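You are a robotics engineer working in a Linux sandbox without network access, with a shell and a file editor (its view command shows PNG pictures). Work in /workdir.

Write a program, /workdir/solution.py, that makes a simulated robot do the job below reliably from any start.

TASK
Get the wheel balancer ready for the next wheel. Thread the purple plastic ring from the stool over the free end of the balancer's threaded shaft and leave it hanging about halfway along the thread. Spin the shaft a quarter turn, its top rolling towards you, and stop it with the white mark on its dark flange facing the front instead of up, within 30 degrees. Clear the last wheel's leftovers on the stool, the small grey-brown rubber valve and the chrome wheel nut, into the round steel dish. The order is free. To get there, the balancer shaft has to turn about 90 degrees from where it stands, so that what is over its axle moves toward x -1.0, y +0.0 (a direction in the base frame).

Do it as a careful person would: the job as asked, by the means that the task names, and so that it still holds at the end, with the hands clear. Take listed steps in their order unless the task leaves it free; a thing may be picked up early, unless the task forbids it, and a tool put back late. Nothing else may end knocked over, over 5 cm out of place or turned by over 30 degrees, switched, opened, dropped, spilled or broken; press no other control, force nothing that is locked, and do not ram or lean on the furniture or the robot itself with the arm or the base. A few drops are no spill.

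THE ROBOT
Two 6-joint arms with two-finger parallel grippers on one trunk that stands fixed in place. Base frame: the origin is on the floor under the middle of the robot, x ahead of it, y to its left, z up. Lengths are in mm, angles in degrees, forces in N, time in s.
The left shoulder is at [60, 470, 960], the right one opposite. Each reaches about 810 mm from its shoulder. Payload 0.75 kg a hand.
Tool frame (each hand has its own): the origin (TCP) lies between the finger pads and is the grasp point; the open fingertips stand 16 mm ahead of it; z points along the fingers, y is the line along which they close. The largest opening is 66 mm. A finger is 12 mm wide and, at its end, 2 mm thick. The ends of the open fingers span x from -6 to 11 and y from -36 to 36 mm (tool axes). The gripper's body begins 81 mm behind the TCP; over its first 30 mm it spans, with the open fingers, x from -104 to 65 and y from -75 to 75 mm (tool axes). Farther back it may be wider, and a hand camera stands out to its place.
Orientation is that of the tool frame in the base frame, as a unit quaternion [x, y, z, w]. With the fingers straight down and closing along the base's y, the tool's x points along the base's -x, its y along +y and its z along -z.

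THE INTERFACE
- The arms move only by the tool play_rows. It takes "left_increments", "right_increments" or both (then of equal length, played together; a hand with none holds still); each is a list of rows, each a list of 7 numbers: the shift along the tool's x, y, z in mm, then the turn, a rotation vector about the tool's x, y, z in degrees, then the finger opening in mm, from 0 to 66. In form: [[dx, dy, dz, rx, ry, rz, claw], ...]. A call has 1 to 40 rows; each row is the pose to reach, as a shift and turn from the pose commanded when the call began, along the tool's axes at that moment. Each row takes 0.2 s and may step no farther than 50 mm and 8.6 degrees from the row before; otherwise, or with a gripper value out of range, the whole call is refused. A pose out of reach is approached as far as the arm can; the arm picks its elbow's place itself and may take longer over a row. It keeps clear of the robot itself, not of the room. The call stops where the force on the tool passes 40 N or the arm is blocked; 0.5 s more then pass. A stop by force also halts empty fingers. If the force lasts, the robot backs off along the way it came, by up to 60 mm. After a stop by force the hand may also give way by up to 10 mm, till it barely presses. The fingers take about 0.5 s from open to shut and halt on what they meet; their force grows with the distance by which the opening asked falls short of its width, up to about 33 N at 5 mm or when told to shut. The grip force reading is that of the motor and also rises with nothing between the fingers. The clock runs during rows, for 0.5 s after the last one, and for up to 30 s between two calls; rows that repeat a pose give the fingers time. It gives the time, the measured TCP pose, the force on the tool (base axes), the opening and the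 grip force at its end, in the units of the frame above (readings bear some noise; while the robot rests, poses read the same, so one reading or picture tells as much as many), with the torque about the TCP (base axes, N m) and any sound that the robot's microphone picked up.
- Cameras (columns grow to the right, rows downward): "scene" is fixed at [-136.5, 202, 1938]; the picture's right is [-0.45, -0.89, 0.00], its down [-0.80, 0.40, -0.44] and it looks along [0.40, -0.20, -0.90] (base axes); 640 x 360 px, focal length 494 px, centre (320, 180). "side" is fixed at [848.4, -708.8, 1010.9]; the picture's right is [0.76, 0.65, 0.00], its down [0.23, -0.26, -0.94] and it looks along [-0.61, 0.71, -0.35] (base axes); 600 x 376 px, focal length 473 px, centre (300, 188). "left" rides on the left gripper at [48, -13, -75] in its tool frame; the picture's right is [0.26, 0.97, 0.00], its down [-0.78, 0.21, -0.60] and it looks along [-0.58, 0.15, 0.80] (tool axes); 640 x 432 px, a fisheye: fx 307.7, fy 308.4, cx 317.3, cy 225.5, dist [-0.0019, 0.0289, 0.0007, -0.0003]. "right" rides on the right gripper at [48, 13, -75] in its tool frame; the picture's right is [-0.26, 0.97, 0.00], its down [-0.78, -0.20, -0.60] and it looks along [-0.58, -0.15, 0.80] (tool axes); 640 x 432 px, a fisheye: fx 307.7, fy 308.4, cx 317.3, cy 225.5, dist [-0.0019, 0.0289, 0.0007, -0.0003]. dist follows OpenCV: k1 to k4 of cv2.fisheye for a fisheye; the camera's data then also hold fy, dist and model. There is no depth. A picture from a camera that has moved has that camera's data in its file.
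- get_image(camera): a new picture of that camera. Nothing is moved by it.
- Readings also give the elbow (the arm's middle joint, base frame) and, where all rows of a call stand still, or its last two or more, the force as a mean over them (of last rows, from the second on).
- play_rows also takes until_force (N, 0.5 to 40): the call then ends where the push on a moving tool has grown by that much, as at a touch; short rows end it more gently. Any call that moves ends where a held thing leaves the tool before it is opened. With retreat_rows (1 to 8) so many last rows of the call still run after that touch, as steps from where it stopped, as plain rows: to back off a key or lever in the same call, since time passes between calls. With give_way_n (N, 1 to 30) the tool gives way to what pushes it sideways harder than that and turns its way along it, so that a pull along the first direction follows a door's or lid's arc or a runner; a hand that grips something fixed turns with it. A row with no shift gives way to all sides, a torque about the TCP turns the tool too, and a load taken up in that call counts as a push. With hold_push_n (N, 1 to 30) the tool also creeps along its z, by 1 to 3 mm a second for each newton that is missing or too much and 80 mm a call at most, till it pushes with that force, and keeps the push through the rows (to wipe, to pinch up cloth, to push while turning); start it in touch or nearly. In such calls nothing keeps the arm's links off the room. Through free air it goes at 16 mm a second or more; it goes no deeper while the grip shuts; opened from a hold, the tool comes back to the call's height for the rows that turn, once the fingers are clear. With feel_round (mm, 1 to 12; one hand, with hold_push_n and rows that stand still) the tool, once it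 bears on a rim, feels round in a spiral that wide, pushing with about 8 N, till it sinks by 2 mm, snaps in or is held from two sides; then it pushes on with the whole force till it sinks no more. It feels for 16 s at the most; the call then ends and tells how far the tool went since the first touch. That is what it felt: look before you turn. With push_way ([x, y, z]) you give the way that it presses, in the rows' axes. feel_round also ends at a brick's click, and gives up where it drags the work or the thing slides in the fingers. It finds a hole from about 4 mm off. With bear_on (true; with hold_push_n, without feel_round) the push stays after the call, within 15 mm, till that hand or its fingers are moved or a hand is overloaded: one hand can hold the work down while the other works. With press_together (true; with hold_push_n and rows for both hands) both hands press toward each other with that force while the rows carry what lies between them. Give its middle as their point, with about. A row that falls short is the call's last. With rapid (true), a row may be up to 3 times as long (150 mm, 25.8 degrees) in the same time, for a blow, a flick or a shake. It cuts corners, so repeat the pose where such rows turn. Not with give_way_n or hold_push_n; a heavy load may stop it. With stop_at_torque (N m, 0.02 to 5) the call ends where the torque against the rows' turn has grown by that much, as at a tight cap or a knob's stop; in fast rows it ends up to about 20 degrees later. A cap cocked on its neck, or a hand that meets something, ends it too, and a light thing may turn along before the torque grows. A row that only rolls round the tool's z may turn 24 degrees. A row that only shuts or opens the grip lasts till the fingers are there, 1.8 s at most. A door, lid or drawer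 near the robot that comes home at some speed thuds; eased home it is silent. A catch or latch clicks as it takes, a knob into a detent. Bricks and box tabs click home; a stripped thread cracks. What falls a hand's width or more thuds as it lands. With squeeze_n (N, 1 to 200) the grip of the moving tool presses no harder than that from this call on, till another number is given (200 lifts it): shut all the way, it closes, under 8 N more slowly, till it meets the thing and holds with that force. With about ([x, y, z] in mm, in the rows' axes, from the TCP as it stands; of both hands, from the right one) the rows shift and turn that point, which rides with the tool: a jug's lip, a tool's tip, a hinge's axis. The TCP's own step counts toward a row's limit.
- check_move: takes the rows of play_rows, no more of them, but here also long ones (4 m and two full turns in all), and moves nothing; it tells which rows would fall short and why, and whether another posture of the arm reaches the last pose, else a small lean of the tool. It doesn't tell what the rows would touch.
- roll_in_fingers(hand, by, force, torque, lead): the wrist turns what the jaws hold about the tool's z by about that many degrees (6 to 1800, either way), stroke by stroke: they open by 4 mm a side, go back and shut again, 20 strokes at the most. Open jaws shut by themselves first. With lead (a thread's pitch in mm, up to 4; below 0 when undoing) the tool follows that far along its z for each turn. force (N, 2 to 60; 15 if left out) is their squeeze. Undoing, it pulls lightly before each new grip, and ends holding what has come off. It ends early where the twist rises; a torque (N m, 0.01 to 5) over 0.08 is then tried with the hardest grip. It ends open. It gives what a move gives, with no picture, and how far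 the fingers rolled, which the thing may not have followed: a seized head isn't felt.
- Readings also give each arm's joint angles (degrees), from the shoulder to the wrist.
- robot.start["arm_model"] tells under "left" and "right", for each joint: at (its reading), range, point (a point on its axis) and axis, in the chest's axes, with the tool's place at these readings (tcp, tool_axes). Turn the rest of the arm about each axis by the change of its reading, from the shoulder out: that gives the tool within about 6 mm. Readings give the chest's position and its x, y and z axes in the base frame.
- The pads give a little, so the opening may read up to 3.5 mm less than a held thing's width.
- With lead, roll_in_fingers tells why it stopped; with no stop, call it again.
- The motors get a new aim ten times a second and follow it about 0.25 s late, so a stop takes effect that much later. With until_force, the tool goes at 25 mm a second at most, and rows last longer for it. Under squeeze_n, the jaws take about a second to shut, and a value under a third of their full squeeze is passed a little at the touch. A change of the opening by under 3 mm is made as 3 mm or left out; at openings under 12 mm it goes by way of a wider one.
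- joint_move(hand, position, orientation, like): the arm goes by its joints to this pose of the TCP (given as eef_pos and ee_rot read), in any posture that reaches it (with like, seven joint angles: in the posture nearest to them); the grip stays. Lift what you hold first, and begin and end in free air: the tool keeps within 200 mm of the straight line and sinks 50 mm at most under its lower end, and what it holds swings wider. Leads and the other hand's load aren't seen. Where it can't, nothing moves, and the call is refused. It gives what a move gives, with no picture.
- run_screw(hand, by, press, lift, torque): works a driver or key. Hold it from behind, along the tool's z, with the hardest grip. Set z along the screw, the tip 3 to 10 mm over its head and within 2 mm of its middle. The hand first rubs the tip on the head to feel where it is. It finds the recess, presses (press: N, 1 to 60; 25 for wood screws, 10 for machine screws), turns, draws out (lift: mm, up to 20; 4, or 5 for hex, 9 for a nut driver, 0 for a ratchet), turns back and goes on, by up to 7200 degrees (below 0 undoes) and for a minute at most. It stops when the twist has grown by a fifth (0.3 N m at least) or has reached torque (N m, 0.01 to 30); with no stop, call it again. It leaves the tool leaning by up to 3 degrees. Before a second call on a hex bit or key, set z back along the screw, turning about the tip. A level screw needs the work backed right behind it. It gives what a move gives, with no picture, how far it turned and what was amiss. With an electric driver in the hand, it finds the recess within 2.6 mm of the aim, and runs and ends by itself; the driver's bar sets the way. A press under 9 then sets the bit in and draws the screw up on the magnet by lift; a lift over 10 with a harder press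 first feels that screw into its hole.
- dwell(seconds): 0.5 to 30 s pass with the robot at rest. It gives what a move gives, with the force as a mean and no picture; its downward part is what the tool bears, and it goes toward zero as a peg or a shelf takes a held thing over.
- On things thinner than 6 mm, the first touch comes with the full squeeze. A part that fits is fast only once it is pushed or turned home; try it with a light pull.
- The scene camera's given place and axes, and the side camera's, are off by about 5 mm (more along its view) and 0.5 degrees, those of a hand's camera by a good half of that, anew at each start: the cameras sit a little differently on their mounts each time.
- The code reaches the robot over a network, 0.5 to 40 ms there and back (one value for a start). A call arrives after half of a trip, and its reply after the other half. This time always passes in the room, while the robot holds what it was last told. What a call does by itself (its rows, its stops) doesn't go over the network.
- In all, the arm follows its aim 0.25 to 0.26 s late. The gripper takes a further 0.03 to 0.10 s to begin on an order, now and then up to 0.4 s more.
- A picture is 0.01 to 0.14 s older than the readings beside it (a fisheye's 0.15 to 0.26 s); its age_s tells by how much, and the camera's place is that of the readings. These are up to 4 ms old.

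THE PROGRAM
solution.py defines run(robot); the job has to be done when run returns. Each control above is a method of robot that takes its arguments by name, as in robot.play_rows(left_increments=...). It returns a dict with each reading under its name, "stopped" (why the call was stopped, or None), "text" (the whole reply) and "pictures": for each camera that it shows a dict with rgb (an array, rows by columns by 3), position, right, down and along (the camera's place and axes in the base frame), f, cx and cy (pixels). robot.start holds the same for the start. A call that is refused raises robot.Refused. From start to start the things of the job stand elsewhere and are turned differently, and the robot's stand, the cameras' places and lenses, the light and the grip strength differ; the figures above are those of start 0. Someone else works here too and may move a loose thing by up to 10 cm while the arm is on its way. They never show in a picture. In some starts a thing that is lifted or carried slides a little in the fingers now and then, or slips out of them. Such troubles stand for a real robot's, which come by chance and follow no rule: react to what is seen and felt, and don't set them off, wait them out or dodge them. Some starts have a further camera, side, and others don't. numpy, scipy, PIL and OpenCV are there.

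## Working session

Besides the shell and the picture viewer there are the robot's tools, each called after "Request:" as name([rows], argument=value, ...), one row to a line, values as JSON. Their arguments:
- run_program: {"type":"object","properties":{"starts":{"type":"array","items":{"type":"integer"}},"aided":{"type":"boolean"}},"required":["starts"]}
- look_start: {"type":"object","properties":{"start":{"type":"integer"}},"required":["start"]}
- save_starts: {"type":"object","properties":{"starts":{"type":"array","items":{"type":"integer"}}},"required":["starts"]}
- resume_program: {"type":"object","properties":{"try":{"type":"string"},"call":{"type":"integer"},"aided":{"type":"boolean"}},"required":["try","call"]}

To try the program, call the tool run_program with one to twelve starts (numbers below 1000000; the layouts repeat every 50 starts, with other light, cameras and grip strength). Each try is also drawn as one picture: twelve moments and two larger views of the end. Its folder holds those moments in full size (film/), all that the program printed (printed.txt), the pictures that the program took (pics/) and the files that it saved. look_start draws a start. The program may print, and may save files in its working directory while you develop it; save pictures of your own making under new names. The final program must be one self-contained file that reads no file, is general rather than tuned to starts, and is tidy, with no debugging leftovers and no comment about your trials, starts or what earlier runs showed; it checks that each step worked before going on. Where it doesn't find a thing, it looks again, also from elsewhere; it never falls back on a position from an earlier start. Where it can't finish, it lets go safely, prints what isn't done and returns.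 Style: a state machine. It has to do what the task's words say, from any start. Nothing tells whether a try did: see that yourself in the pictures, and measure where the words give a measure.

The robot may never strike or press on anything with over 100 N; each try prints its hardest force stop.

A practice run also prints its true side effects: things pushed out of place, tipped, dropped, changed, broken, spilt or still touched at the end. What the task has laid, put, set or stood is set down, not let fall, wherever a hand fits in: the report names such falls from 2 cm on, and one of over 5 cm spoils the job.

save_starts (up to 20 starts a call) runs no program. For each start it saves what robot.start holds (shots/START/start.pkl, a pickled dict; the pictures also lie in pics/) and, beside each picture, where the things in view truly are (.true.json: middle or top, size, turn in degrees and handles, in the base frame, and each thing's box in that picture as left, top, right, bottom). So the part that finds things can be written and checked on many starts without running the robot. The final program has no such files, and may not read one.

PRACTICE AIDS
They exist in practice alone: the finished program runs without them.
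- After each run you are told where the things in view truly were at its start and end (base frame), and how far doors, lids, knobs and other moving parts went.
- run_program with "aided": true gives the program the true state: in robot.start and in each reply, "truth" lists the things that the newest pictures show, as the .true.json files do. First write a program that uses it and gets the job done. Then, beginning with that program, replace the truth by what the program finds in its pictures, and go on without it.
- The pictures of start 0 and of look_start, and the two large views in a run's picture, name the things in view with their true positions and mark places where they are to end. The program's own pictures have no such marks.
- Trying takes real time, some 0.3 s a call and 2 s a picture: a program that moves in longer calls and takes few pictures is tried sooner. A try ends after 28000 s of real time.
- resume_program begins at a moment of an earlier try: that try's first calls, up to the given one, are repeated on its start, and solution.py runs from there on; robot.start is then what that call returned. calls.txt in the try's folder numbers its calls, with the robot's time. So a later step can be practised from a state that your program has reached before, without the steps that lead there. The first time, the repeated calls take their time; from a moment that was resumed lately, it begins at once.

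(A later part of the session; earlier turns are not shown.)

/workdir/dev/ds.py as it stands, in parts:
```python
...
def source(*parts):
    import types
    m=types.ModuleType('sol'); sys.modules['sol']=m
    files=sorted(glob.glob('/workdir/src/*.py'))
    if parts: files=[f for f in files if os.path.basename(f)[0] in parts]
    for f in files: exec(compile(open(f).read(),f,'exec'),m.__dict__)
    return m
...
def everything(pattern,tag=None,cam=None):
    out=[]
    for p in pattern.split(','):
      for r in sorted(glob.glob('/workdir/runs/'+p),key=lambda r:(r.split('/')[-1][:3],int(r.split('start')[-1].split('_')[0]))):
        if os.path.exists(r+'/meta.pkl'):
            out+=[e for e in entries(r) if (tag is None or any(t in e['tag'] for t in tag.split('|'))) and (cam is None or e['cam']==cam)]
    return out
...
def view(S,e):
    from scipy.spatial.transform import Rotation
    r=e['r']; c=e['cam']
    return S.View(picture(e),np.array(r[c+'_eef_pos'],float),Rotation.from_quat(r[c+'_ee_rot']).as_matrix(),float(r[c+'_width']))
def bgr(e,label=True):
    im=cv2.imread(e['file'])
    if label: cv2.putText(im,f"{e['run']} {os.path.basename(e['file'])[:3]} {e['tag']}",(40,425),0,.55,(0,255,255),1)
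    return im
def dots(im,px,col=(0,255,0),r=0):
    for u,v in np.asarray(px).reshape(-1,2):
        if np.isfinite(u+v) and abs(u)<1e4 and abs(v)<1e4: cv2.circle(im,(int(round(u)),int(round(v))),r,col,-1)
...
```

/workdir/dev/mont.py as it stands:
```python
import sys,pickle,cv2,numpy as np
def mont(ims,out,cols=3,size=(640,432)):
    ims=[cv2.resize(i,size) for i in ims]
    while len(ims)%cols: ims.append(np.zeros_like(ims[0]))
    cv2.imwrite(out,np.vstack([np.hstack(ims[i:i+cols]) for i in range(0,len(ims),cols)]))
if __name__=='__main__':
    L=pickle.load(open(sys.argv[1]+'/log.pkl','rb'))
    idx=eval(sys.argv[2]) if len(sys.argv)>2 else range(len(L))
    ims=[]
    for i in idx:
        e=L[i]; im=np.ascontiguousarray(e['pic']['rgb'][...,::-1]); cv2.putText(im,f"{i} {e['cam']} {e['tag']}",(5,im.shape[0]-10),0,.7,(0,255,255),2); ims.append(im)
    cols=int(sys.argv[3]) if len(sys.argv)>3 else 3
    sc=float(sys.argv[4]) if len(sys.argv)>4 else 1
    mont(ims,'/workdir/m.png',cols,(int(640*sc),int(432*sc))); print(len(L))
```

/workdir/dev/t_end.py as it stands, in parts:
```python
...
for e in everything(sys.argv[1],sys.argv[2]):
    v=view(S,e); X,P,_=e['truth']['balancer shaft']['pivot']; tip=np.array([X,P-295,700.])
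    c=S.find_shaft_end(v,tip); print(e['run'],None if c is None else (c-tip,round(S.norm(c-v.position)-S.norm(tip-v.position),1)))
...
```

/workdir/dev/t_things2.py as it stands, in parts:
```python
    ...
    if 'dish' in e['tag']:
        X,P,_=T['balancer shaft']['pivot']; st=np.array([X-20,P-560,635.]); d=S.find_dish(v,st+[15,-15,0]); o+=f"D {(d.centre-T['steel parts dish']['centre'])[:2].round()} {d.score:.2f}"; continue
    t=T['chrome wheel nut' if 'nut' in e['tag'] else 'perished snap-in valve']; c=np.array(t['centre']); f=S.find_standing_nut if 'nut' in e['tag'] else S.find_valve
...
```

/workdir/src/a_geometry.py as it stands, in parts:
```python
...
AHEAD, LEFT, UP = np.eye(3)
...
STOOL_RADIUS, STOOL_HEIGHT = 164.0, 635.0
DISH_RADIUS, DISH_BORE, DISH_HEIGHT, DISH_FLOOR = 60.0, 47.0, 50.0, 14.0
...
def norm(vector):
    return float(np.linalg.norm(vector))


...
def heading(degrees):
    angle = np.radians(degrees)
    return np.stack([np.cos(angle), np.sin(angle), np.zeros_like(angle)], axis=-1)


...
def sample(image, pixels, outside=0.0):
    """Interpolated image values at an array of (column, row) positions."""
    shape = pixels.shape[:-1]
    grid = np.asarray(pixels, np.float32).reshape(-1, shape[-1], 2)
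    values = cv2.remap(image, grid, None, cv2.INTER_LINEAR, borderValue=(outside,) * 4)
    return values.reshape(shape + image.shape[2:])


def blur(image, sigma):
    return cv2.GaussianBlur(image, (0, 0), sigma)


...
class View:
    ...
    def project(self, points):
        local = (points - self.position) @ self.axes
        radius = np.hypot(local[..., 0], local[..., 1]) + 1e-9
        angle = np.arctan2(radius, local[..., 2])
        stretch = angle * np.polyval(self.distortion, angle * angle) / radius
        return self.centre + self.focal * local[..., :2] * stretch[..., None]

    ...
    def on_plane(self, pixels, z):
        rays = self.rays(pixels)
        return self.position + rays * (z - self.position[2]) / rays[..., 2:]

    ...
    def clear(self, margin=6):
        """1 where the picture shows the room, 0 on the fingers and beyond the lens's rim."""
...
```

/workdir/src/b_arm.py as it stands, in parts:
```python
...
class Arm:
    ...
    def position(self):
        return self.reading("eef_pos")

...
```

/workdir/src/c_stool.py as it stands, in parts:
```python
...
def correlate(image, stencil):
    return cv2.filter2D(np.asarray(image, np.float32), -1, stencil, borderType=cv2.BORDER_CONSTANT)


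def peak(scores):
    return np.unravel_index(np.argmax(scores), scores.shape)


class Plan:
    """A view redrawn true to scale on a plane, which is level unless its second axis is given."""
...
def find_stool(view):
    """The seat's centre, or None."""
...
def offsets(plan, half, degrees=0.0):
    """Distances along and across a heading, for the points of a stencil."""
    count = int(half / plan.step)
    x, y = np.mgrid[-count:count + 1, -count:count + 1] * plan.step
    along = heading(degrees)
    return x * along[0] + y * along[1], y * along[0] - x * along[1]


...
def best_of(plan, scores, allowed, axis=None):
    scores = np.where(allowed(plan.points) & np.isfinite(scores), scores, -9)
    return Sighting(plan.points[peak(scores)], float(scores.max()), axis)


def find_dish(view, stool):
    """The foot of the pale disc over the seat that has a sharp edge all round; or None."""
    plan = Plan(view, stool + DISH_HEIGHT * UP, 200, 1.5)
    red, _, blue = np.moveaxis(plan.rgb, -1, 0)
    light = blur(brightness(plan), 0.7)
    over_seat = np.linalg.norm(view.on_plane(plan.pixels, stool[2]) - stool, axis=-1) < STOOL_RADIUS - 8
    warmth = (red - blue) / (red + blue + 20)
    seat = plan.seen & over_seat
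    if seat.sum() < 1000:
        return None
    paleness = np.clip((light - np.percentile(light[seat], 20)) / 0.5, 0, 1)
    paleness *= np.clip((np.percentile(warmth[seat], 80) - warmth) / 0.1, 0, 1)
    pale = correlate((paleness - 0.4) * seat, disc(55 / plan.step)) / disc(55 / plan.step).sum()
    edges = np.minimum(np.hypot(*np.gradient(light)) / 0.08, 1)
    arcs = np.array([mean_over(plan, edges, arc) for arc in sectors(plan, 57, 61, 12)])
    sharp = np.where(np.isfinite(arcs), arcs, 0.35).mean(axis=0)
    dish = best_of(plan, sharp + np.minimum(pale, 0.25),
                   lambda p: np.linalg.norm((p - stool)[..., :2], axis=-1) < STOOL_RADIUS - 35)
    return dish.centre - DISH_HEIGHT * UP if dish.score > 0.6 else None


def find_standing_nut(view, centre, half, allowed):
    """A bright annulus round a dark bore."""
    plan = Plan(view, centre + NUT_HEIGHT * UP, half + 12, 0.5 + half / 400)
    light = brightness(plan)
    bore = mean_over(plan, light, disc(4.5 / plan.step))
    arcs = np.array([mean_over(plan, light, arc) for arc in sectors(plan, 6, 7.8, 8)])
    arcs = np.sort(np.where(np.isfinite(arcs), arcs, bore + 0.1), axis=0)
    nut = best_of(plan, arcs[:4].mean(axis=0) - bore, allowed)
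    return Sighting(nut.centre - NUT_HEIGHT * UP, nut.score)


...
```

```bash
cd /workdir && wc -l src/* && head -32 runs/012_start4/log.txt | cut -c1-220; echo ...; awk '/survey_stool/{f=1} f' runs/012_start4/log.txt | cut -c1-220 | head -130
```

```text
  197 src/a_geometry.py
  219 src/b_arm.py
  195 src/c_stool.py
   89 src/d_ring.py
  129 src/e_shaft.py
  194 src/f_plan.py
  360 src/g_job.py
 1383 total
1 LOOK left locate_shaft mark  {}
3 LOOK left locate_shaft mark  {}
      find_shaft Shaft(middle=([405.6, 146.6, 691.9]), axis=([-0.,  1., -0.]), score=0.24314001202583313)  0.1s
5   l at [404.8 147.8 796. ] err [-0.8  1.2 -4. ] F [-13.  12.   4.] w 66.0 j [  43.   36.   88.    0.   56. -137.]
6 LOOK left locate_shaft mark  {}
      find_shaft Shaft(middle=([416.8, 147.9, 700.4]), axis=([ 0.,  1., -0.]), score=0.236332967877388)  0.1s
7   l at [416.5 149.4 757.1] err [-0.3  2.8 -3.4] F [-11.   9.   5.] w 66.0 j [  42.   42.   86.    0.   52. -138.]
8 LOOK left locate_shaft mark  {}
      find_shaft Shaft(middle=([418.2, 145.8, 701.4]), axis=([-0.,  1., -0.]), score=0.20494094491004944)  0.1s
9   l at [414.9 149.  811.5] err [-3.3  2.3 -9.8] F [-2.  2. -8.] w 66.0 j [  42.   37.   84.   -0.   61. -138.]
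11 LOOK left gauge_shaft mark  {}
      find_shaft Shaft(middle=([417.7, 154.5, 696. ]), axis=([-0.,  1., -0.]), score=0.21622835099697113)  0.1s
      find_mark -9.785908681684788  0.0s
      find_hanging_ring None  0.0s
12   l grip 66.0 -> 66.0 0.0 F [  8. -11.  -6.]
14   l at [477.2 283.1 814.7] err [-2.7  1.4 -1.4] F [ 6. -3.  5.] w 66.0 j [24. 32. 92. -0. 57. 24.]
15 LOOK left turn_shaft mark  {}
      find_shaft None  0.1s
16   l grip 66.0 -> 66.0 0.0 F [ 5. -3.  5.]
17   r grip 66.0 -> 66.0 0.1 F [ 0. -0. -1.]
20 LOOK left gauge_shaft mark  {}
      find_shaft Shaft(middle=([417.1, 154.6, 695.3]), axis=([-0.,  1.,  0.]), score=0.2251877784729004)  0.1s
      find_mark -4.692950502744139  0.0s
      find_hanging_ring None  0.0s
21   l grip 66.0 -> 66.0 0.0 F [  7. -12.  -5.]
23   l at [479.  281.6 816.5] err [-0.7 -0.1  0.3] F [ 5. -2.  5.] w 66.0 j [24. 32. 92. -0. 56. 24.]
24 LOOK left turn_shaft mark  {}
      find_shaft None  0.0s
25   l grip 66.0 -> 66.0 0.1 F [ 5. -2.  5.]
26   r grip 66.0 -> 66.0 0.1 F [ 1.  1. -0.]
29 LOOK left gauge_shaft mark  {}
      find_shaft Shaft(middle=([416.2, 155.7, 694.8]), axis=([-0.,  1., -0.]), score=0.2151060849428177)  0.1s
...
55 LOOK right survey_stool ring  {'ring': ([318.0, -184.0, 640.0], 0)}
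57 LOOK right survey_stool ring  {'ring': ([318.0, -184.0, 640.0], 0)}
      find_stool [ 368.  -201.2  635. ]  0.0s
59 LOOK right survey_stool ring  {'ring': ([318.0, -184.0, 640.0], 0)}
      find_stool [ 366.2 -214.2  635. ]  0.0s
      find_dish [ 416.7 -211.7  635. ]  0.1s
      find_ring Ring(centre=([ 286.8, -151. ,  646.2]), normal=([ 0.1, -0.1,  1. ]), quality=(1.0)) tool [-47.   21.8 337.5] n [  5.1   2.2 -56.7] 0.4s
      find_valve Sighting(centre=([ 284.1, -239.9,  635. ]), score=0.4910258948802948, axis=([-0.8,  0.6,  0. ]))  0.9s
      find_standing_nut Sighting(centre=([ 362.5, -316.9,  635. ]), score=0.5896129608154297, axis=None)  0.1s
      plan_grasp [ 315.8 -164.4  653.5] y [-49.4  28.5   0. ] z [  0.   0. -57.] 0.1s
60   r grip 26.0 -> 26.0 0.1 F [11. 11.  2.]
62   r at [ 311.9 -168.8  729.2] err [-3.9 -4.4 -4.3] F [-1. -2.  6.] w 26.0 j [ 50.  35. 109.  -0.  37. -10.]
63 LOOK right pick ring 80.0 {'ring': ([318.0, -184.0, 640.0], 0)}
      find_ring Ring(centre=([ 313.2, -178.8,  639.9]), normal=([ 0., -0.,  1.]), quality=(1.0)) tool [ 6.5 -6.4 89.4] n [  2.7  -1.3 -56.9] 0.4s
      find_dish [ 427.2 -238.7  635.4]  0.1s
      plan_grasp [ 323.4 -208.9  653.9] y [-14.8  55.1   0. ] z [  0.   0. -57.] 0.1s
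64   r at [ 323.2 -209.6  729.7] err [-0.2 -0.7 -4.2] F [  8.   9. -10.] w 26.0 j [ 45.  32. 115.   0.  33.  29.]
65 LOOK right pick ring 80.0 {'ring': ([318.0, -184.0, 640.0], 0)}
      find_ring Ring(centre=([ 316.3, -179.5,  641.6]), normal=([ 0., -0.,  1.]), quality=(1.0)) tool [-1.8 30.9 88.1] n [  0.4  -2.9 -56.9] 0.5s
      find_dish [ 433.3 -251.4  637.1]  0.1s
      plan_grasp [ 326.5 -209.7  655.6] y [-14.8  55.1   0. ] z [  0.   0. -57.] 0.1s
66   r at [ 325.4 -209.9  674.9] err [-1.1 -0.2 -1.2] F [-6. -6.  8.] w 26.0 j [ 44.  42. 113.  -0.  26.  30.]
67 LOOK right pick ring 20.5 {'ring': ([318.0, -184.0, 640.0], 0)}
      find_ring Ring(centre=([ 318.6, -183. ,  641.1]), normal=([ 0., -0.,  1.]), quality=(0.9884615384615385)) tool [-0.4 27.9 33.7] n [ -0.1  -2.4 -57. ] 0.4s
      plan_grasp [ 328.7 -213.1  655.1] y [-14.8  55.1   0. ] z [  0.   0. -57.] 0.1s
68   r at [ 327.1 -213.7  654.8] err [-1.6 -0.6 -0.3] F [-8. -5.  8.] w 26.0 j [ 44.  45. 112.  -0.  23.  29.]
69   r grip 0 -> 0.1 22.1 F [-8. -5.  8.]
70   r at [ 326.9 -216.5  718.5] err [-0.4 -2.7 -2.6] F [  8.   7. -10.] w 0.0 j [ 43.  34. 116.   0.  31.  28.]
71 LOOK right pick ring 20.5 {'ring': ([313.0, -190.0, 702.0], 3)}
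      find_ring Ring(centre=([ 313.1, -189.1,  703.7]), normal=([0., 0., 1.]), quality=(0.9471235279865289)) tool [ 6.2 30.  14.9] n [ -0.8   0.9 -57. ] 0.5s
      plan_hand_over ((([ 377.5, -180.8,  763.2]), ([[-1. ,  0. ,  0. ],       [ 0. ,  0.8,  0.7],       [-0. ,  0.7, -0.8]])), (([ 373.5, -120. ,  795.3]), ([[-1. ,  0. ,  0. ],       [ 0. ,  0.6, -0.8],       [ 0. , -0
72   r at [ 377.8 -182.4  762.8] err [ 0.3 -1.6 -0.4] F [ 10.   5. -10.] w 0.0 j [ 27.  33. 120.  82.  36. -47.]
73 LOOK right hand_over ring  {'ring': ([357.0, -144.0, 767.0], 39)}
      find_ring Ring(centre=([ 371.9, -150.4,  771. ]), normal=([-0. , -0.7,  0.8]), quality=(0.8215211752718966)) tool [ 6.2 29.6 14.6] n [  0.1  -0.1 -57. ] 0.5s
74   l grip 50 -> 50.1 0.2 F [-2.  3. -9.]
76   l at [371.7 -81.4 821. ] err [-2.2  2.3 -6. ] F [-9. 13.  5.] w 50.1 j [52. 47. 77. 67. 31. -1.]
77 LOOK left hand_over ring 50.0 {'ring': ([357.0, -144.0, 767.0], 39)}
      find_ring Ring(centre=([ 359. , -134.4,  785.3]), normal=([ 0. , -0.6,  0.8]), quality=(0.7917772683043827)) tool [12.4 -7.2 63.5] n [ -2.2 -56.8  -4.1] 0.5s
78   l at [360.7 -89.2 820. ] err [-0.3 -0.  -3.2] F [ 14. -15.  -8.] w 50.1 j [53. 47. 78. 68. 29. -1.]
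79 LOOK left hand_over ring 22.0 {'ring': ([357.0, -144.0, 767.0], 39)}
      find_ring Ring(centre=([ 361.7, -134.5,  784.8]), normal=([ 0.1, -0.6,  0.8]), quality=(0.8175038226210322)) tool [-1.2 -2.7 57.3] n [ -3.1 -56.8  -3.8] 0.5s
80   l at [ 362.8 -105.2  806.4] err [-0.9  1.  -2.2] F [-11.  17.   6.] w 50.1 j [54. 51. 73. 66. 29.  2.]
81 LOOK left hand_over ring 0.0 {'ring': ([357.0, -144.0, 767.0], 39)}
      find_ring Ring(centre=([ 362.4, -140. ,  779.1]), normal=([ 0. , -0.6,  0.8]), quality=(0.8848156824521224)) tool [ 0.4 -1.7 44.2] n [ -2.7 -56.8  -4.3] 0.6s
82   l at [ 363.7 -111.1  802.1] err [-0.7  0.6 -0.8] F [-11.  18.   8.] w 50.1 j [55. 52. 71. 66. 29.  3.]
83 LOOK left hand_over ring 0.0 {'ring': ([357.0, -144.0, 767.0], 39)}
      find_ring Ring(centre=([ 362.3, -140.4,  778.5]), normal=([ 0.1, -0.6,  0.8]), quality=(0.8622164228100236)) tool [ 1.4 -0.9 37.6] n [ -2.9 -56.8  -4.1] 0.6s
84   l grip 0 -> 8.1 22.3 F [-9. 14.  7.]
85   r grip 26.0 -> 26.0 0.1 F [10.  5. -9.]
86   r at [ 378.6 -222.1  809. ] err [1.6 0.3 0.8] F [  9.   5. -10.] w 26.0 j [ 20.  23. 124.  72.  40. -40.]
      plan_threading [[-0.8  0.   0.6] [ 0.   1.   0. ] [-0.6  0.  -0.8]]  0.0s
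88   l at [397.5 -26.9 825.9] err [-1.1  1.4 -6.9] F [  9. -18.  -5.] w 8.1 j [ 66.  50.  62. -37.  58.  83.]
90 LOOK right thread_ring ring  {'ring': ([422.0, -33.0, 796.0], 89)}
      find_shaft_end [442.6  14.4 713.9]  0.7s
91   l at [397.1 -28.9 731.1] err [-1.5 -0.6 -1.7] F [-8. 22.  7.] w 8.1 j [ 66.  61.  60. -41.  52.  90.]
92 LOOK right thread_ring ring 50.0 {'ring': ([422.0, -36.0, 701.0], 89)}
      find_ring Ring(centre=([438.3, -50.1, 716.5]), normal=([-0., -1., -0.]), quality=(0.5399687630411977)) tool [ -7.6 -46.7  75.1] n [ 30.7  -4.3 -47.9] 0.4s
93   l at [397.7   8.7 729.2] err [-2.1 -0.9 -1.8] F [  9. -21. -10.] w 8.1 j [ 64.  55.  74. -47.  45.  96.]
94 LOOK right thread_ring ring 26.0 {'ring': ([422.0, 1.0, 698.0], 88)}
      find_ring Ring(centre=([442.1, -13.4, 715.2]), normal=([ 0., -1., -0.]), quality=(0.8388266261335591)) tool [-25.5 -47.2 107.4] n [ 30.6  -6.4 -47.6] 0.5s
95   l at [395.5  22.7 729.2] err [-1.  -1.8 -1.2] F [  8. -19. -10.] w 8.1 j [ 64.  53.  79. -49.  42.  99.]
96 LOOK right thread_ring ring 12.0 {'ring': ([420.0, 14.0, 698.0], 88)}
      find_ring Ring(centre=([441.9,   0.5, 715.5]), normal=([ 0., -1., -0.]), quality=(0.8278147624068299)) tool [-33.  -45.7 119.1] n [ 30.4  -6.7 -47.8] 0.4s
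97   l at [393.8  61.4 730.9] err [-0.8 -0.2  0.8] F [  8. -17. -10.] w 8.1 j [ 62.  48.  90. -55.  38. 105.]
98 LOOK right thread_ring ring 12.0 {'ring': ([418.0, 52.0, 700.0], 88)}
99   l at [395.3 160.3 733.3] err [ 0.7 -1.3  3.2] F [  8. -12. -12.] w 8.1 j [ 54.  38. 112. -77.  28. 124.]
100 LOOK right thread_ring ring 12.0 {'ring': ([419.0, 150.0, 702.0], 88)}
101   l grip 36 -> 36.0 0.0 F [ 0. -2.  0.]
102   l at [343.3 158.7 809. ] err [-0.6 -1.3  1.8] F [  8. -11.  -9.] w 36.0 j [ 61.  23. 120. -62.  34. 114.]
105 LOOK left gauge_shaft ring  {'ring': ([424.0, 151.0, 686.0], 90)}
      find_shaft Shaft(middle=([416.1, 159.7, 694.9]), axis=([-0.,  1., -0.]), score=0.21466176211833954)  0.1s
      find_mark -9.785908681684788  0.0s
      find_hanging_ring 5.623994889015699  0.0s
      plan_grasp [ 292.5 -245.5  655.9] y [23.2 52.1 -0. ] z [ -6.3   2.8 -56.6] 0.0s
106   r grip 34.0 -> 34.1 0.1 F [-3. -1. -7.]
108   r at [ 299.4 -251.4  734.8] err [-2.  -2.  -0.5] F [-1.  0.  5.] w 34.1 j [ 39.  28. 123.  11.  33.  52.]
109 LOOK right pick valve 80.0 {'alve': ([317.0, -273.0, 644.0], 0)}
      find_valve Sighting(centre=([ 312.4, -267.2,  636.6]), score=0.5928171277046204, axis=([-0.8,  0.6,  0. ]))  0.8s
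      find_dish None  0.1s
      plan_grasp [ 314.  -268.4  655.6] y [33.5 46.1  0. ] z [  0.   0. -57.] 0.0s
110   r at [ 315.5 -266.5  736.9] err [1.5 1.9 1.3] F [ 8.  9. -8.] w 34.1 j [ 38.  26. 126.   0.  27.  74.]
111 LOOK right pick valve 80.0 {'alve': ([317.0, -273.0, 644.0], 0)}
      find_valve Sighting(centre=([ 312.6, -268.2,  636.6]), score=0.5970947742462158, axis=([-0.8,  0.6,  0. ]))  0.8s
      find_dish None  0.1s
      plan_grasp [ 314.2 -269.4  655.6] y [33.5 46.1  0. ] z [  0.   0. -57.] 0.0s
112   r at [ 315.6 -268.9  684.7] err [1.4 0.5 0.1] F [-7. -4.  9.] w 34.1 j [ 38.  36. 125.   1.  19.  73.]
113 LOOK right pick valve 29.0 {'alve': ([317.0, -273.0, 644.0], 0)}
      find_valve Sighting(centre=([ 314.6, -271.6,  636.6]), score=0.6158650517463684, axis=([-0.8,  0.6,  0. ]))  0.8s
      plan_grasp [ 316.3 -272.8  655.6] y [33.5 46.1  0. ] z [  0.   0. -57.] 0.0s
114   r at [ 316.7 -271.4  656.2] err [0.4 1.4 0.6] F [-6. -3.  9.] w 34.1 j [ 38.  42. 123.   1.  15.  73.]
115   r grip 0 -> 13.4 21.7 F [-4. -1.  7.]
116   r at [ 317.4 -272.   722.2] err [ 0.2 -0.9  0.6] F [  7.   4. -11.] w 13.4 j [ 37.  29. 126.   1.  25.  73.]
      plan_set_down [ 477.  -292.1  671.6] y [33.9 45.8  0.3] z [  0.1   0.3 -57. ] 0.1s
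117   r at [ 475.9 -292.3  719.9] err [-1.1 -0.2 -1.7] F [-12.  -6.   4.] w 13.4 j [23. 43. 94.  1. 43. 59.]
118 LOOK right set_down valve  {'alve': ([478.0, -294.0, 709.0], 3)}
      find_dish [ 448.7 -235.8  636.6]  0.1s
      plan_set_down [ 465.  -245.6  671.6] y [33.9 45.8  0.3] z [  0.1   0.3 -57. ] 0.0s
119   r at [ 465.1 -245.7  719.5] err [ 0.1 -0.1 -2.1] F [-13.  -9.   5.] w 13.4 j [29. 44. 91.  1. 45. 65.]
120 LOOK right set_down valve  {'alve': ([468.0, -248.0, 708.0], 3)}
      find_dish [ 457.7 -205.8  636.6]  0.1s
      plan_set_down [ 474.  -215.6  671.6] y [33.9 45.8  0.3] z [  0.1   0.3 -57. ] 0.0s
121   r at [ 473.5 -215.6  721.3] err [-0.5 -0.  -0.3] F [-14. -10.   4.] w 13.4 j [31. 47. 84.  1. 48. 67.]
122 LOOK right set_down valve  {'alve': ([476.0, -218.0, 709.0], 3)}
      find_dish [ 444.2 -238.8  636.6]  0.1s
      plan_set_down [ 460.5 -248.6  671.6] y [33.9 45.8  0.3] z [  0.1   0.3 -57. ] 0.0s
123   r at [ 457.3 -250.1  717.1] err [-3.2 -1.5 -4.5] F [14.  9. -9.] w 13.4 j [29. 44. 93.  0. 44. 65.]
124 LOOK right set_down valve  {'alve': ([460.0, -252.0, 705.0], 3)}
      find_dish [ 453.2 -252.3  636.6]  0.1s
      plan_set_down [ 469.5 -262.1  671.6] y [33.9 45.8  0.3] z [  0.1   0.3 -57. ] 0.0s
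125   r at [ 467.3 -259.4  674.3] err [-2.2  2.7  2.7] F [-11.  -3.   9.] w 13.4 j [27. 50. 91.  0. 39. 63.]
126   r at [ 468.2 -259.9  672.6] err [-1.3  2.2  1. ] F [-14.  -3.  10.] w 13.4 j [27. 50. 91.  0. 39. 63.]
127   r grip 25.4 -> 25.4 0.0 F [-11.  -5.   8.]
128   r at [ 469.6 -265.4  744.7] err [-1.1 -1.  -1.8] F [ 11.   6. -10.] w 25.4 j [26. 40. 93.  1. 46. 63.]
      plan_grasp [ 394.9 -348.1  659.6] y [-14.8  55.1   0. ] z [  0.   0. -57.] 0.1s
129   r at [ 469.6 -265.8  769.3] err [-0.  -0.2 -0.4] F [10.  3. -9.] w 25.4 j [26. 37. 93.  0. 50. 63.]
130   r at [ 470.7 -265.1  803.9] err [ 1.1  0.7 -1.1] F [-2. -0. -8.] w 25.4 j [26. 33. 92.  1. 54. 63.]
131   r grip 44.0 -> 44.5 0.1 F [ 8.  4. -5.]
133   r at [ 395.2 -351.3  738.5] err [ 0.3 -3.2 -1.1] F [-0.  1.  6.] w 44.5 j [ 20.  29. 119.  -0.  32.   5.]
134 LOOK right pick wheel nut 80.0 {' nut': ([397.0, -350.0, 650.0], 0)}
      find_standing_nut Sighting(centre=([ 395.4, -348.3,  636.6]), score=1.259920597076416, axis=None)  0.1s
      find_dish None  0.1s
      plan_grasp [ 397.3 -347.8  659.6] y [-14.8  55.1   0. ] z [  0.   0. -57.] 0.1s
135   r at [ 397.3 -346.6  696.4] err [-0.   1.2 -0.2] F [-10.  -4.   8.] w 44.5 j [ 20.  37. 117.   0.  26.   5.]
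136 LOOK right pick wheel nut 37.0 {' nut': ([397.0, -350.0, 650.0], 0)}
      find_standing_nut Sighting(centre=([ 395. , -350.7,  636.6]), score=1.2235002517700195, axis=None)  0.1s
      plan_grasp [ 396.9 -350.2  659.6] y [-14.8  55.1   0. ] z [  0.   0. -57.] 0.1s
137   r at [ 396.6 -351.5  659.7] err [-0.3 -1.3  0.1] F [-8. -3.  8.] w 44.5 j [ 19.  43. 116.   0.  21.   5.]
138   r grip 0 -> 20.0 21.8 F [-9. -2.  7.]
139   r at [ 400.5 -352.2  728.6] err [ 2.8 -0.6  3. ] F [ 10.   2. -11.] w 20.0 j [ 19.  31. 119.   0.  30.   4.]
      plan_set_down [ 440.6 -262.7  676.7] y [-32.4  46.9   1.2] z [ -8.1  -4.2 -56.3] 0.2s
```

```bash
cd /workdir && python3 - <<'E'
import sys; sys.path.insert(0,'dev')
from ds import *
E=everything('012_start4'); 
sel=[e for e in E if 'turn_shaft' in e['tag']][:1]+[e for e in E if 'hand_over' in e['tag'] or 'thread_ring' in e['tag']]+[e for e in E if 'gauge' in e['tag']][-1:]
mont([bgr(e) for e in sel],'m.png',4,(480,324)); print(len(sel))
E
```

```text
13
```

View /workdir/m.png

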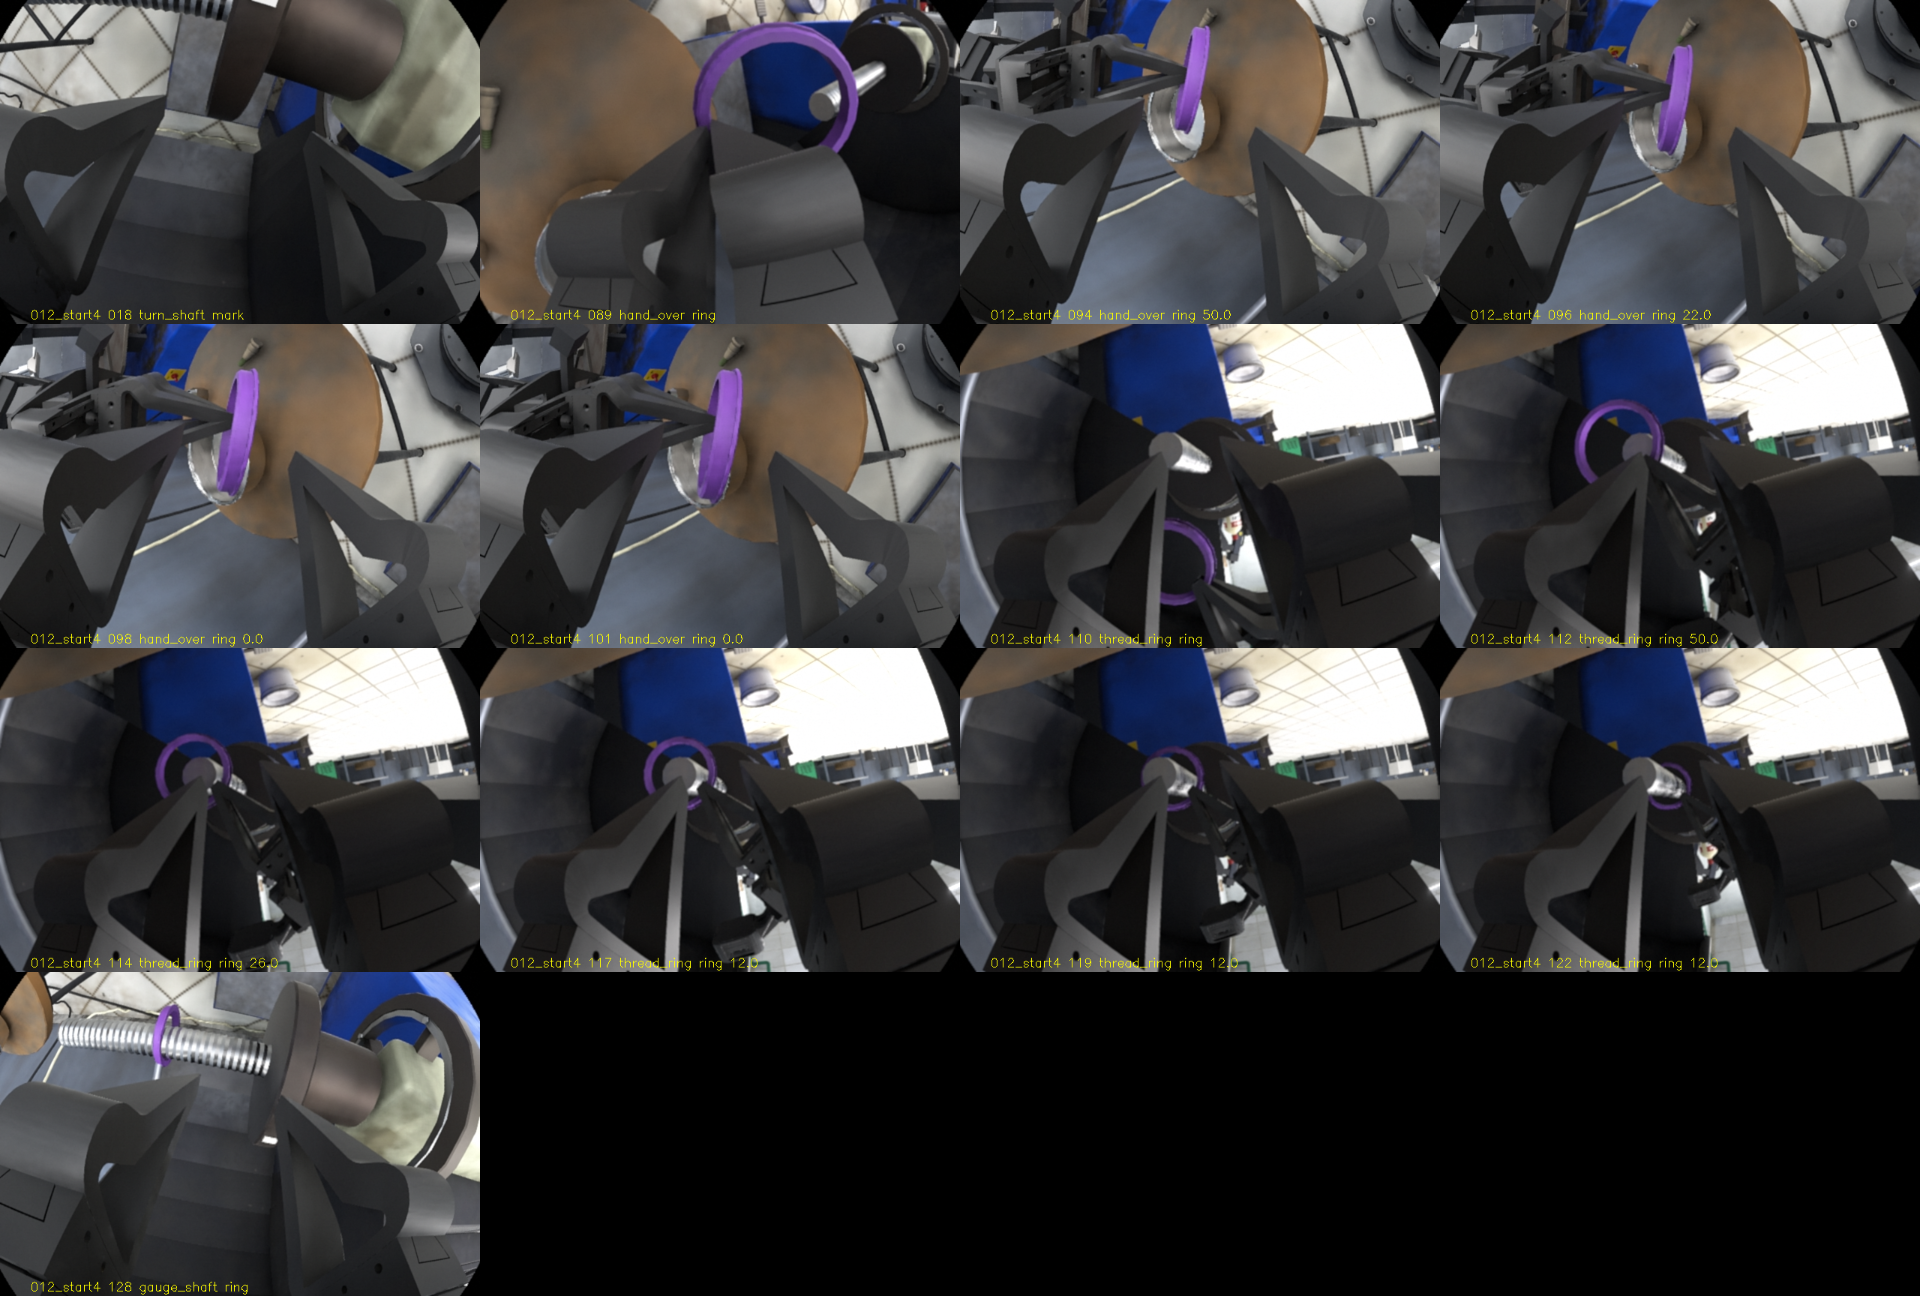

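```bash
cd /workdir && grep -n -A22 "thread_ring ring 12" runs/012_start2/log.txt | cut -c1-200 | head -34; python3 dev/ds.py '012*' 'set_down' 4 0.75
```

```text
117:93 LOOK right thread_ring ring 12.0 {'ring': ([367.0, -37.0, 699.0], 82)}
118-      find_ring Ring(centre=([363.1, -41. , 704. ]), normal=([ 0. , -1. ,  0.1]), quality=(0.8812479436255893)) tool [-24.4 -13.9 121.6] n [ 21.8  -8.  -52.1] 0.5s
119-94   l at [342.9 -37.7 729.2] err [-0.8  1.4 -1.4] F [  8. -21. -11.] w 7.8 j [ 71.  55.  75. 131. -40. -70.]
120:95 LOOK right thread_ring ring 12.0 {'ring': ([366.0, -36.0, 700.0], 82)}
121-      find_ring Ring(centre=([361.9, -38.4, 705.1]), normal=([ 0.1, -1. ,  0.1]), quality=(0.9239856855796742)) tool [-26.6 -12.6 123.2] n [ 22.   -8.7 -51.8] 0.5s
122-96   l at [343.   -2.6 730.7] err [-0.4  0.1  0.1] F [  5. -18. -11.] w 7.8 j [ 69.  50.  86. 124. -35. -63.]
123:97 LOOK right thread_ring ring 12.0 {'ring': ([366.0, 0.0, 702.0], 82)}
124-98   l at [342.3  95.5 733.7] err [-1.1 -1.8  3.1] F [  4. -13. -11.] w 7.8 j [ 64.  39. 111.  99. -27. -39.]
125:99 LOOK right thread_ring ring 12.0 {'ring': ([367.0, 98.0, 706.0], 81)}
126-100   l grip 36 -> 35.8 0.0 F [  6. -13. -10.]
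127-101   l at [289.4 109.  809.1] err [-1.4  0.7  2.8] F [  6. -11. -10.] w 35.8 j [ 71.  23. 121. 113. -32. -49.]
128-103   l grip 35.8 -> 35.8 0.0 F [  7. -12. -10.]
129-104   r grip 30 -> 30.0 0.1 F [-0.  1.  1.]
130-105   r at [ 336.7 -175.4  758.2] err [ 1.8  1.7 -0.4] F [  8.   6. -14.] w 30.0 j [ 26.  39. 131. -65. -53.  11.]
131-106   r at [ 339.9 -176.1  803.5] err [ 3.2 -0.7 -1.5] F [  9.   4. -13.] w 30.0 j [ 26.  29. 133. -70. -50.  19.]
132-109 LOOK right survey_stool ring  {'ring': ([374.0, 99.0, 686.0], 90)}
133-      find_stool [ 349.9 -303.6  635. ]  0.0s
134-      find_dish None  0.1s
135-111 LOOK right survey_stool ring  {'ring': ([374.0, 99.0, 686.0], 90)}
136-      find_stool [ 355.  -299.2  635. ]  0.0s
137-      find_dish None  0.1s
138-113 LOOK right survey_stool ring  {'ring': ([374.0, 99.0, 686.0], 90)}
139-      find_stool [ 353.1 -302.   635. ]  0.0s
140-      find_dish [ 421.6 -235.   635. ]  0.1s
141-      find_ring Ring(centre=([386.6,  71.9, 705.5]), normal=([-0.1, -0. ,  1. ]), quality=(0.7707915899846834)) tool [-111.9  353.8  193. ] n [ 22.6   5.6 -52. ] 0.4s
142-      find_valve Sighting(centre=([ 259.2, -332.4,  635. ]), score=0.5698190331459045, axis=([ 0.9, -0.5,  0. ]))  0.9s
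143-      find_standing_nut Sighting(centre=([ 417.7, -329. ,  635. ]), score=1.1050925254821777, axis=None)  0.1s
144-115 LOOK right survey_stool ring  {'ring': ([374.0, 99.0, 686.0], 90)}
145-      find_stool [ 353.9 -303.3  635. ]  0.0s
146-      find_dish [ 422.4 -236.3  635. ]  0.1s
147-      find_ring Ring(centre=([379.8,  60.3, 722.1]), normal=([-0.1, -0. ,  1. ]), quality=(0.6523734450953853)) tool [-156.9  328.   285.4] n [ 10.8   5.4 -55.7] 0.3s
12
```

View /workdir/m.png

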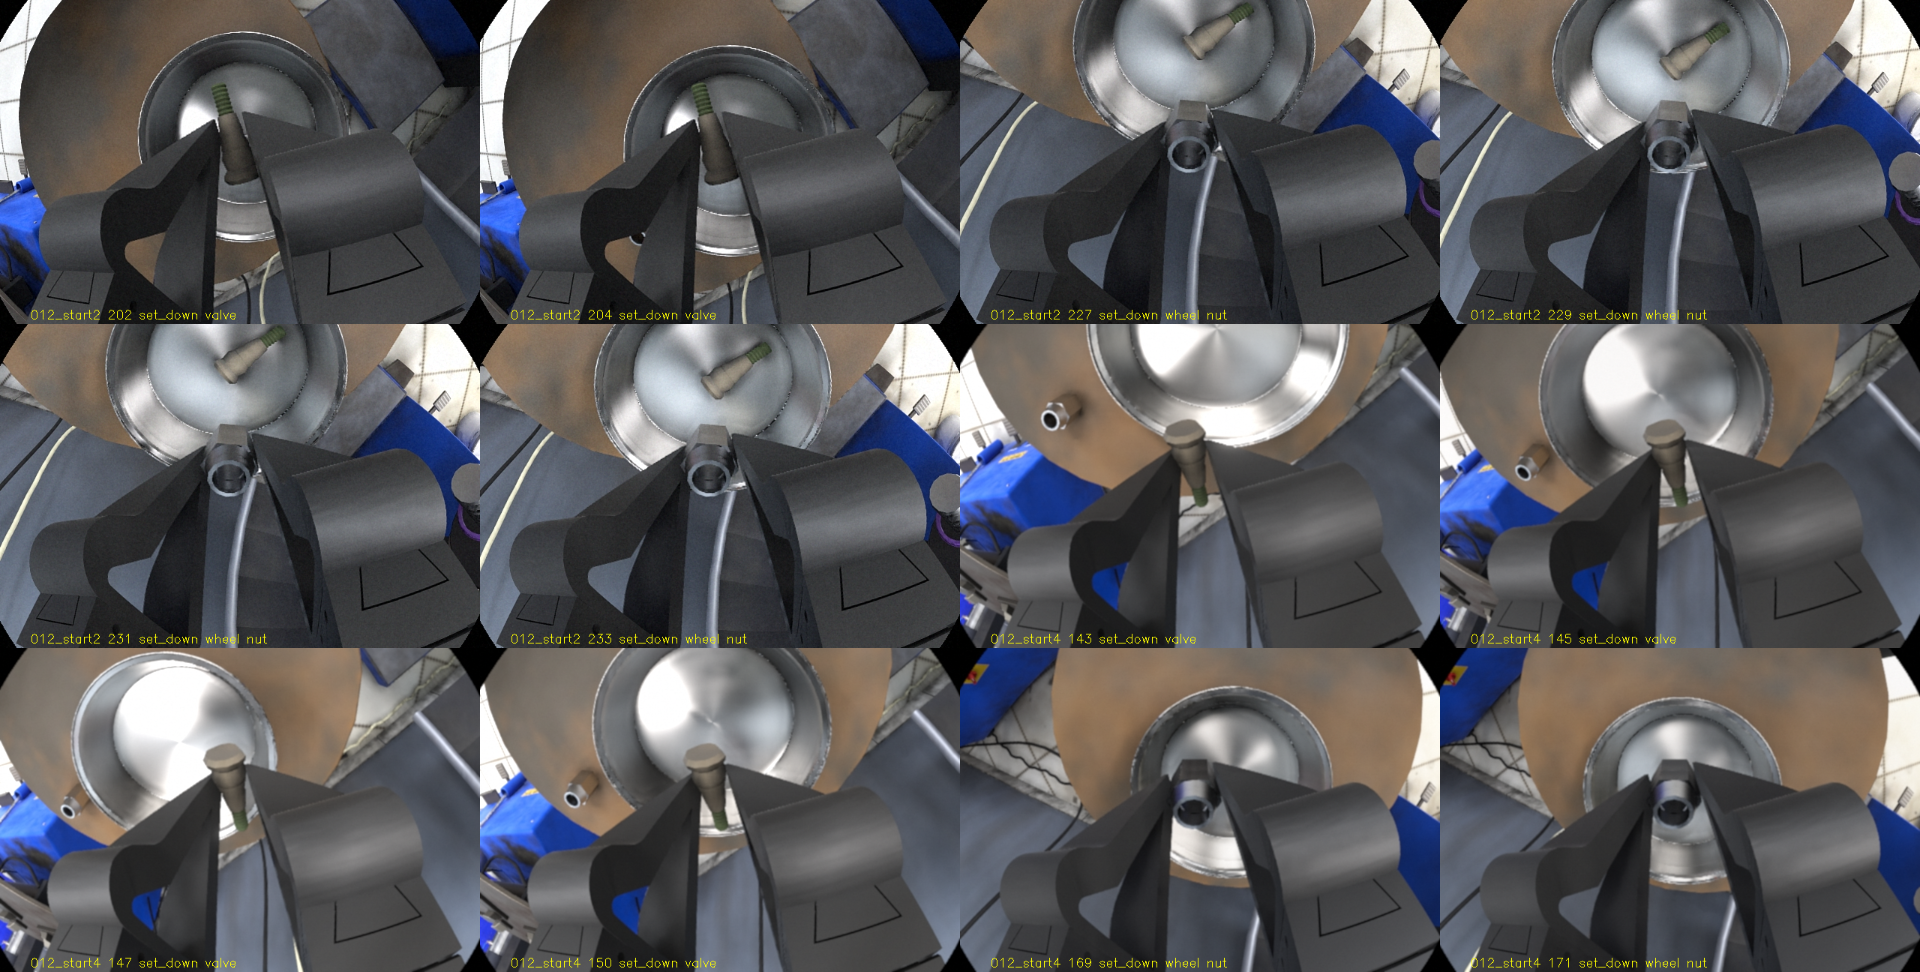

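```bash
cd /workdir && python3 - <<'E'
p='src/c_stool.py'; s=open(p).read()
a=s.index("def find_dish("); b=s.index("def find_standing_nut")
s=s[:a]+'''def find_dish(view, stool):
    """The foot of the dish: a sharp circular edge with grey inside it and the seat's colour outside; or None."""
    plan = Plan(view, stool + DISH_HEIGHT * UP, 220, 1.2)
    red, _, blue = np.moveaxis(plan.rgb, -1, 0)
    warmth = (red - blue) / (red + blue + 20)
    over_seat = np.linalg.norm(view.on_plane(plan.pixels, stool[2]) - stool, axis=-1) < STOOL_RADIUS - 8
    if np.sum(plan.seen & over_seat) < 1500:
        return None
    warm = np.clip((warmth - np.percentile(warmth[plan.seen & over_seat], 85)) / 0.08 + 1.3, -1, 1)
    down, right = np.gradient(blur(np.log(plan.rgb + 20), 0.8), axis=(0, 1))
    edges = np.sum((down + 1j * right) ** 2, axis=-1)
    edges *= plan.seen / (np.abs(edges) + 0.003)
    x, y = offsets(plan, 80)
    distance, twice = np.hypot(x, y), np.exp(2j * np.arctan2(y, x))

    def total(feature, band, weights=1.0):
        return correlate(feature, (band * weights / band.sum()).astype(np.float32))

    colour = total(warm * plan.seen * over_seat, np.abs(distance - 70) < 5)
    colour -= total(warm * plan.seen * over_seat, distance < 53)
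    bands = [np.clip(1.8 - np.abs(distance - radius) / plan.step, 0, 1) for radius in np.arange(55, 64, 1.2)]
    circles = np.max([total(edges.real, band, twice.real) + total(edges.imag, band, twice.imag) for band in bands], 0)
    scores = (circles + 0.25 * colour) / np.sqrt(np.maximum(total(plan.seen, bands[4]), 0.4))
    dish = best_of(plan, scores, lambda p: np.linalg.norm((p - stool)[..., :2], axis=-1) < STOOL_RADIUS - 25)
    global LAST; LAST = dish, circles[peak(scores)], colour[peak(scores)], total(plan.seen, bands[4])[peak(scores)]
    return dish.centre - DISH_HEIGHT * UP if dish.score > 0.45 else None


'''+s[b:]
open(p,'w').write(s)
E
cat > dev/t_dish.py <<'E'
from ds import *
import time
S=source('a','b','c','d','e'); rng=np.random.default_rng(0)
ims=[];rows=[]
for e in everything(sys.argv[1],sys.argv[2],'right'):
    v=view(S,e)
    if 'mount' in e: v.position+=v.tool_axes@e['mount']
    if 'steel parts dish' not in e['truth'] or 'balancer shaft' not in e['truth']: continue
    X,P,_=e['truth']['balancer shaft']['pivot']; st=np.array([X-20,P-560,635.])+np.r_[rng.normal(size=2)*10,0]; d=np.array(e['truth']['steel parts dish']['centre']); d[2]=635
    if v.position[2]>950: st=S.find_stool(v)
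    if st is None: continue
    S.LAST=None; t=time.time(); c=S.find_dish(v,st); t=time.time()-t
    if S.LAST is None: continue
    s,ci,co,se=S.LAST; vis=np.mean(S.sample(v.clear(),v.project(d+[0,0,50]+60*S.heading(np.arange(0,360,5.)))[None]))
    rel=(s.centre-d)[:2]; rows.append((s.score,ci,co,se,vis,np.linalg.norm(rel),v.position[2]-685,e))
    im=bgr(e); dots(im,v.project(s.centre+60*S.heading(np.arange(0,360,6.))),r=1,col=(0,255,0) if c is not None else (0,0,255)); cv2.putText(im,f'{s.score:.2f} {ci:.2f} {co:.2f} vis{vis:.2f} {rel.round()}',(40,395),0,.7,(0,255,255),2); ims.append(im)
R=np.array([r[:7] for r in rows]); good=R[:,5]<6+0.11*R[:,6]
np.set_printoptions(precision=2)
print(len(R),t,'good',good.sum(),np.sort(R[good,0])[:25],'\nbad',np.sort(R[~good,0])[::-1][:25],'\nvis of low good',R[good][np.argsort(R[good,0])[:25],4])
k=list(np.flatnonzero(good)[np.argsort(R[good,0])[:10]])+list(np.flatnonzero(~good)[np.argsort(-R[~good,0])[:10]])
mont([ims[i] for i in k],'/workdir/m.png',5,(384,259))
E
python3 dev/t_dish.py '008*,009*,012*' 'overview|high|survey|set_down|pick'
```

```text
127 0.1250457763671875 good 99 [0.33 0.33 0.34 0.35 0.38 0.39 0.4  0.41 0.41 0.42 0.44 0.46 0.46 0.46 0.47 0.47 0.48 0.49 0.49 0.51 0.52 0.53 0.53 0.54 0.54] 
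bad [1.26 0.76 0.63 0.48 0.46 0.44 0.43 0.42 0.4  0.39 0.37 0.37 0.36 0.36 0.36 0.36 0.35 0.34 0.33 0.33 0.33 0.32 0.32 0.3  0.3 ] 
vis of low good [0.26 0.23 0.22 0.19 0.19 0.18 0.2  0.25 0.26 0.17 0.26 0.29 0.33 0.18 0.26 0.24 0.17 0.17 0.25 0.39 0.24 0.22 0.23 0.85 0.33]
```

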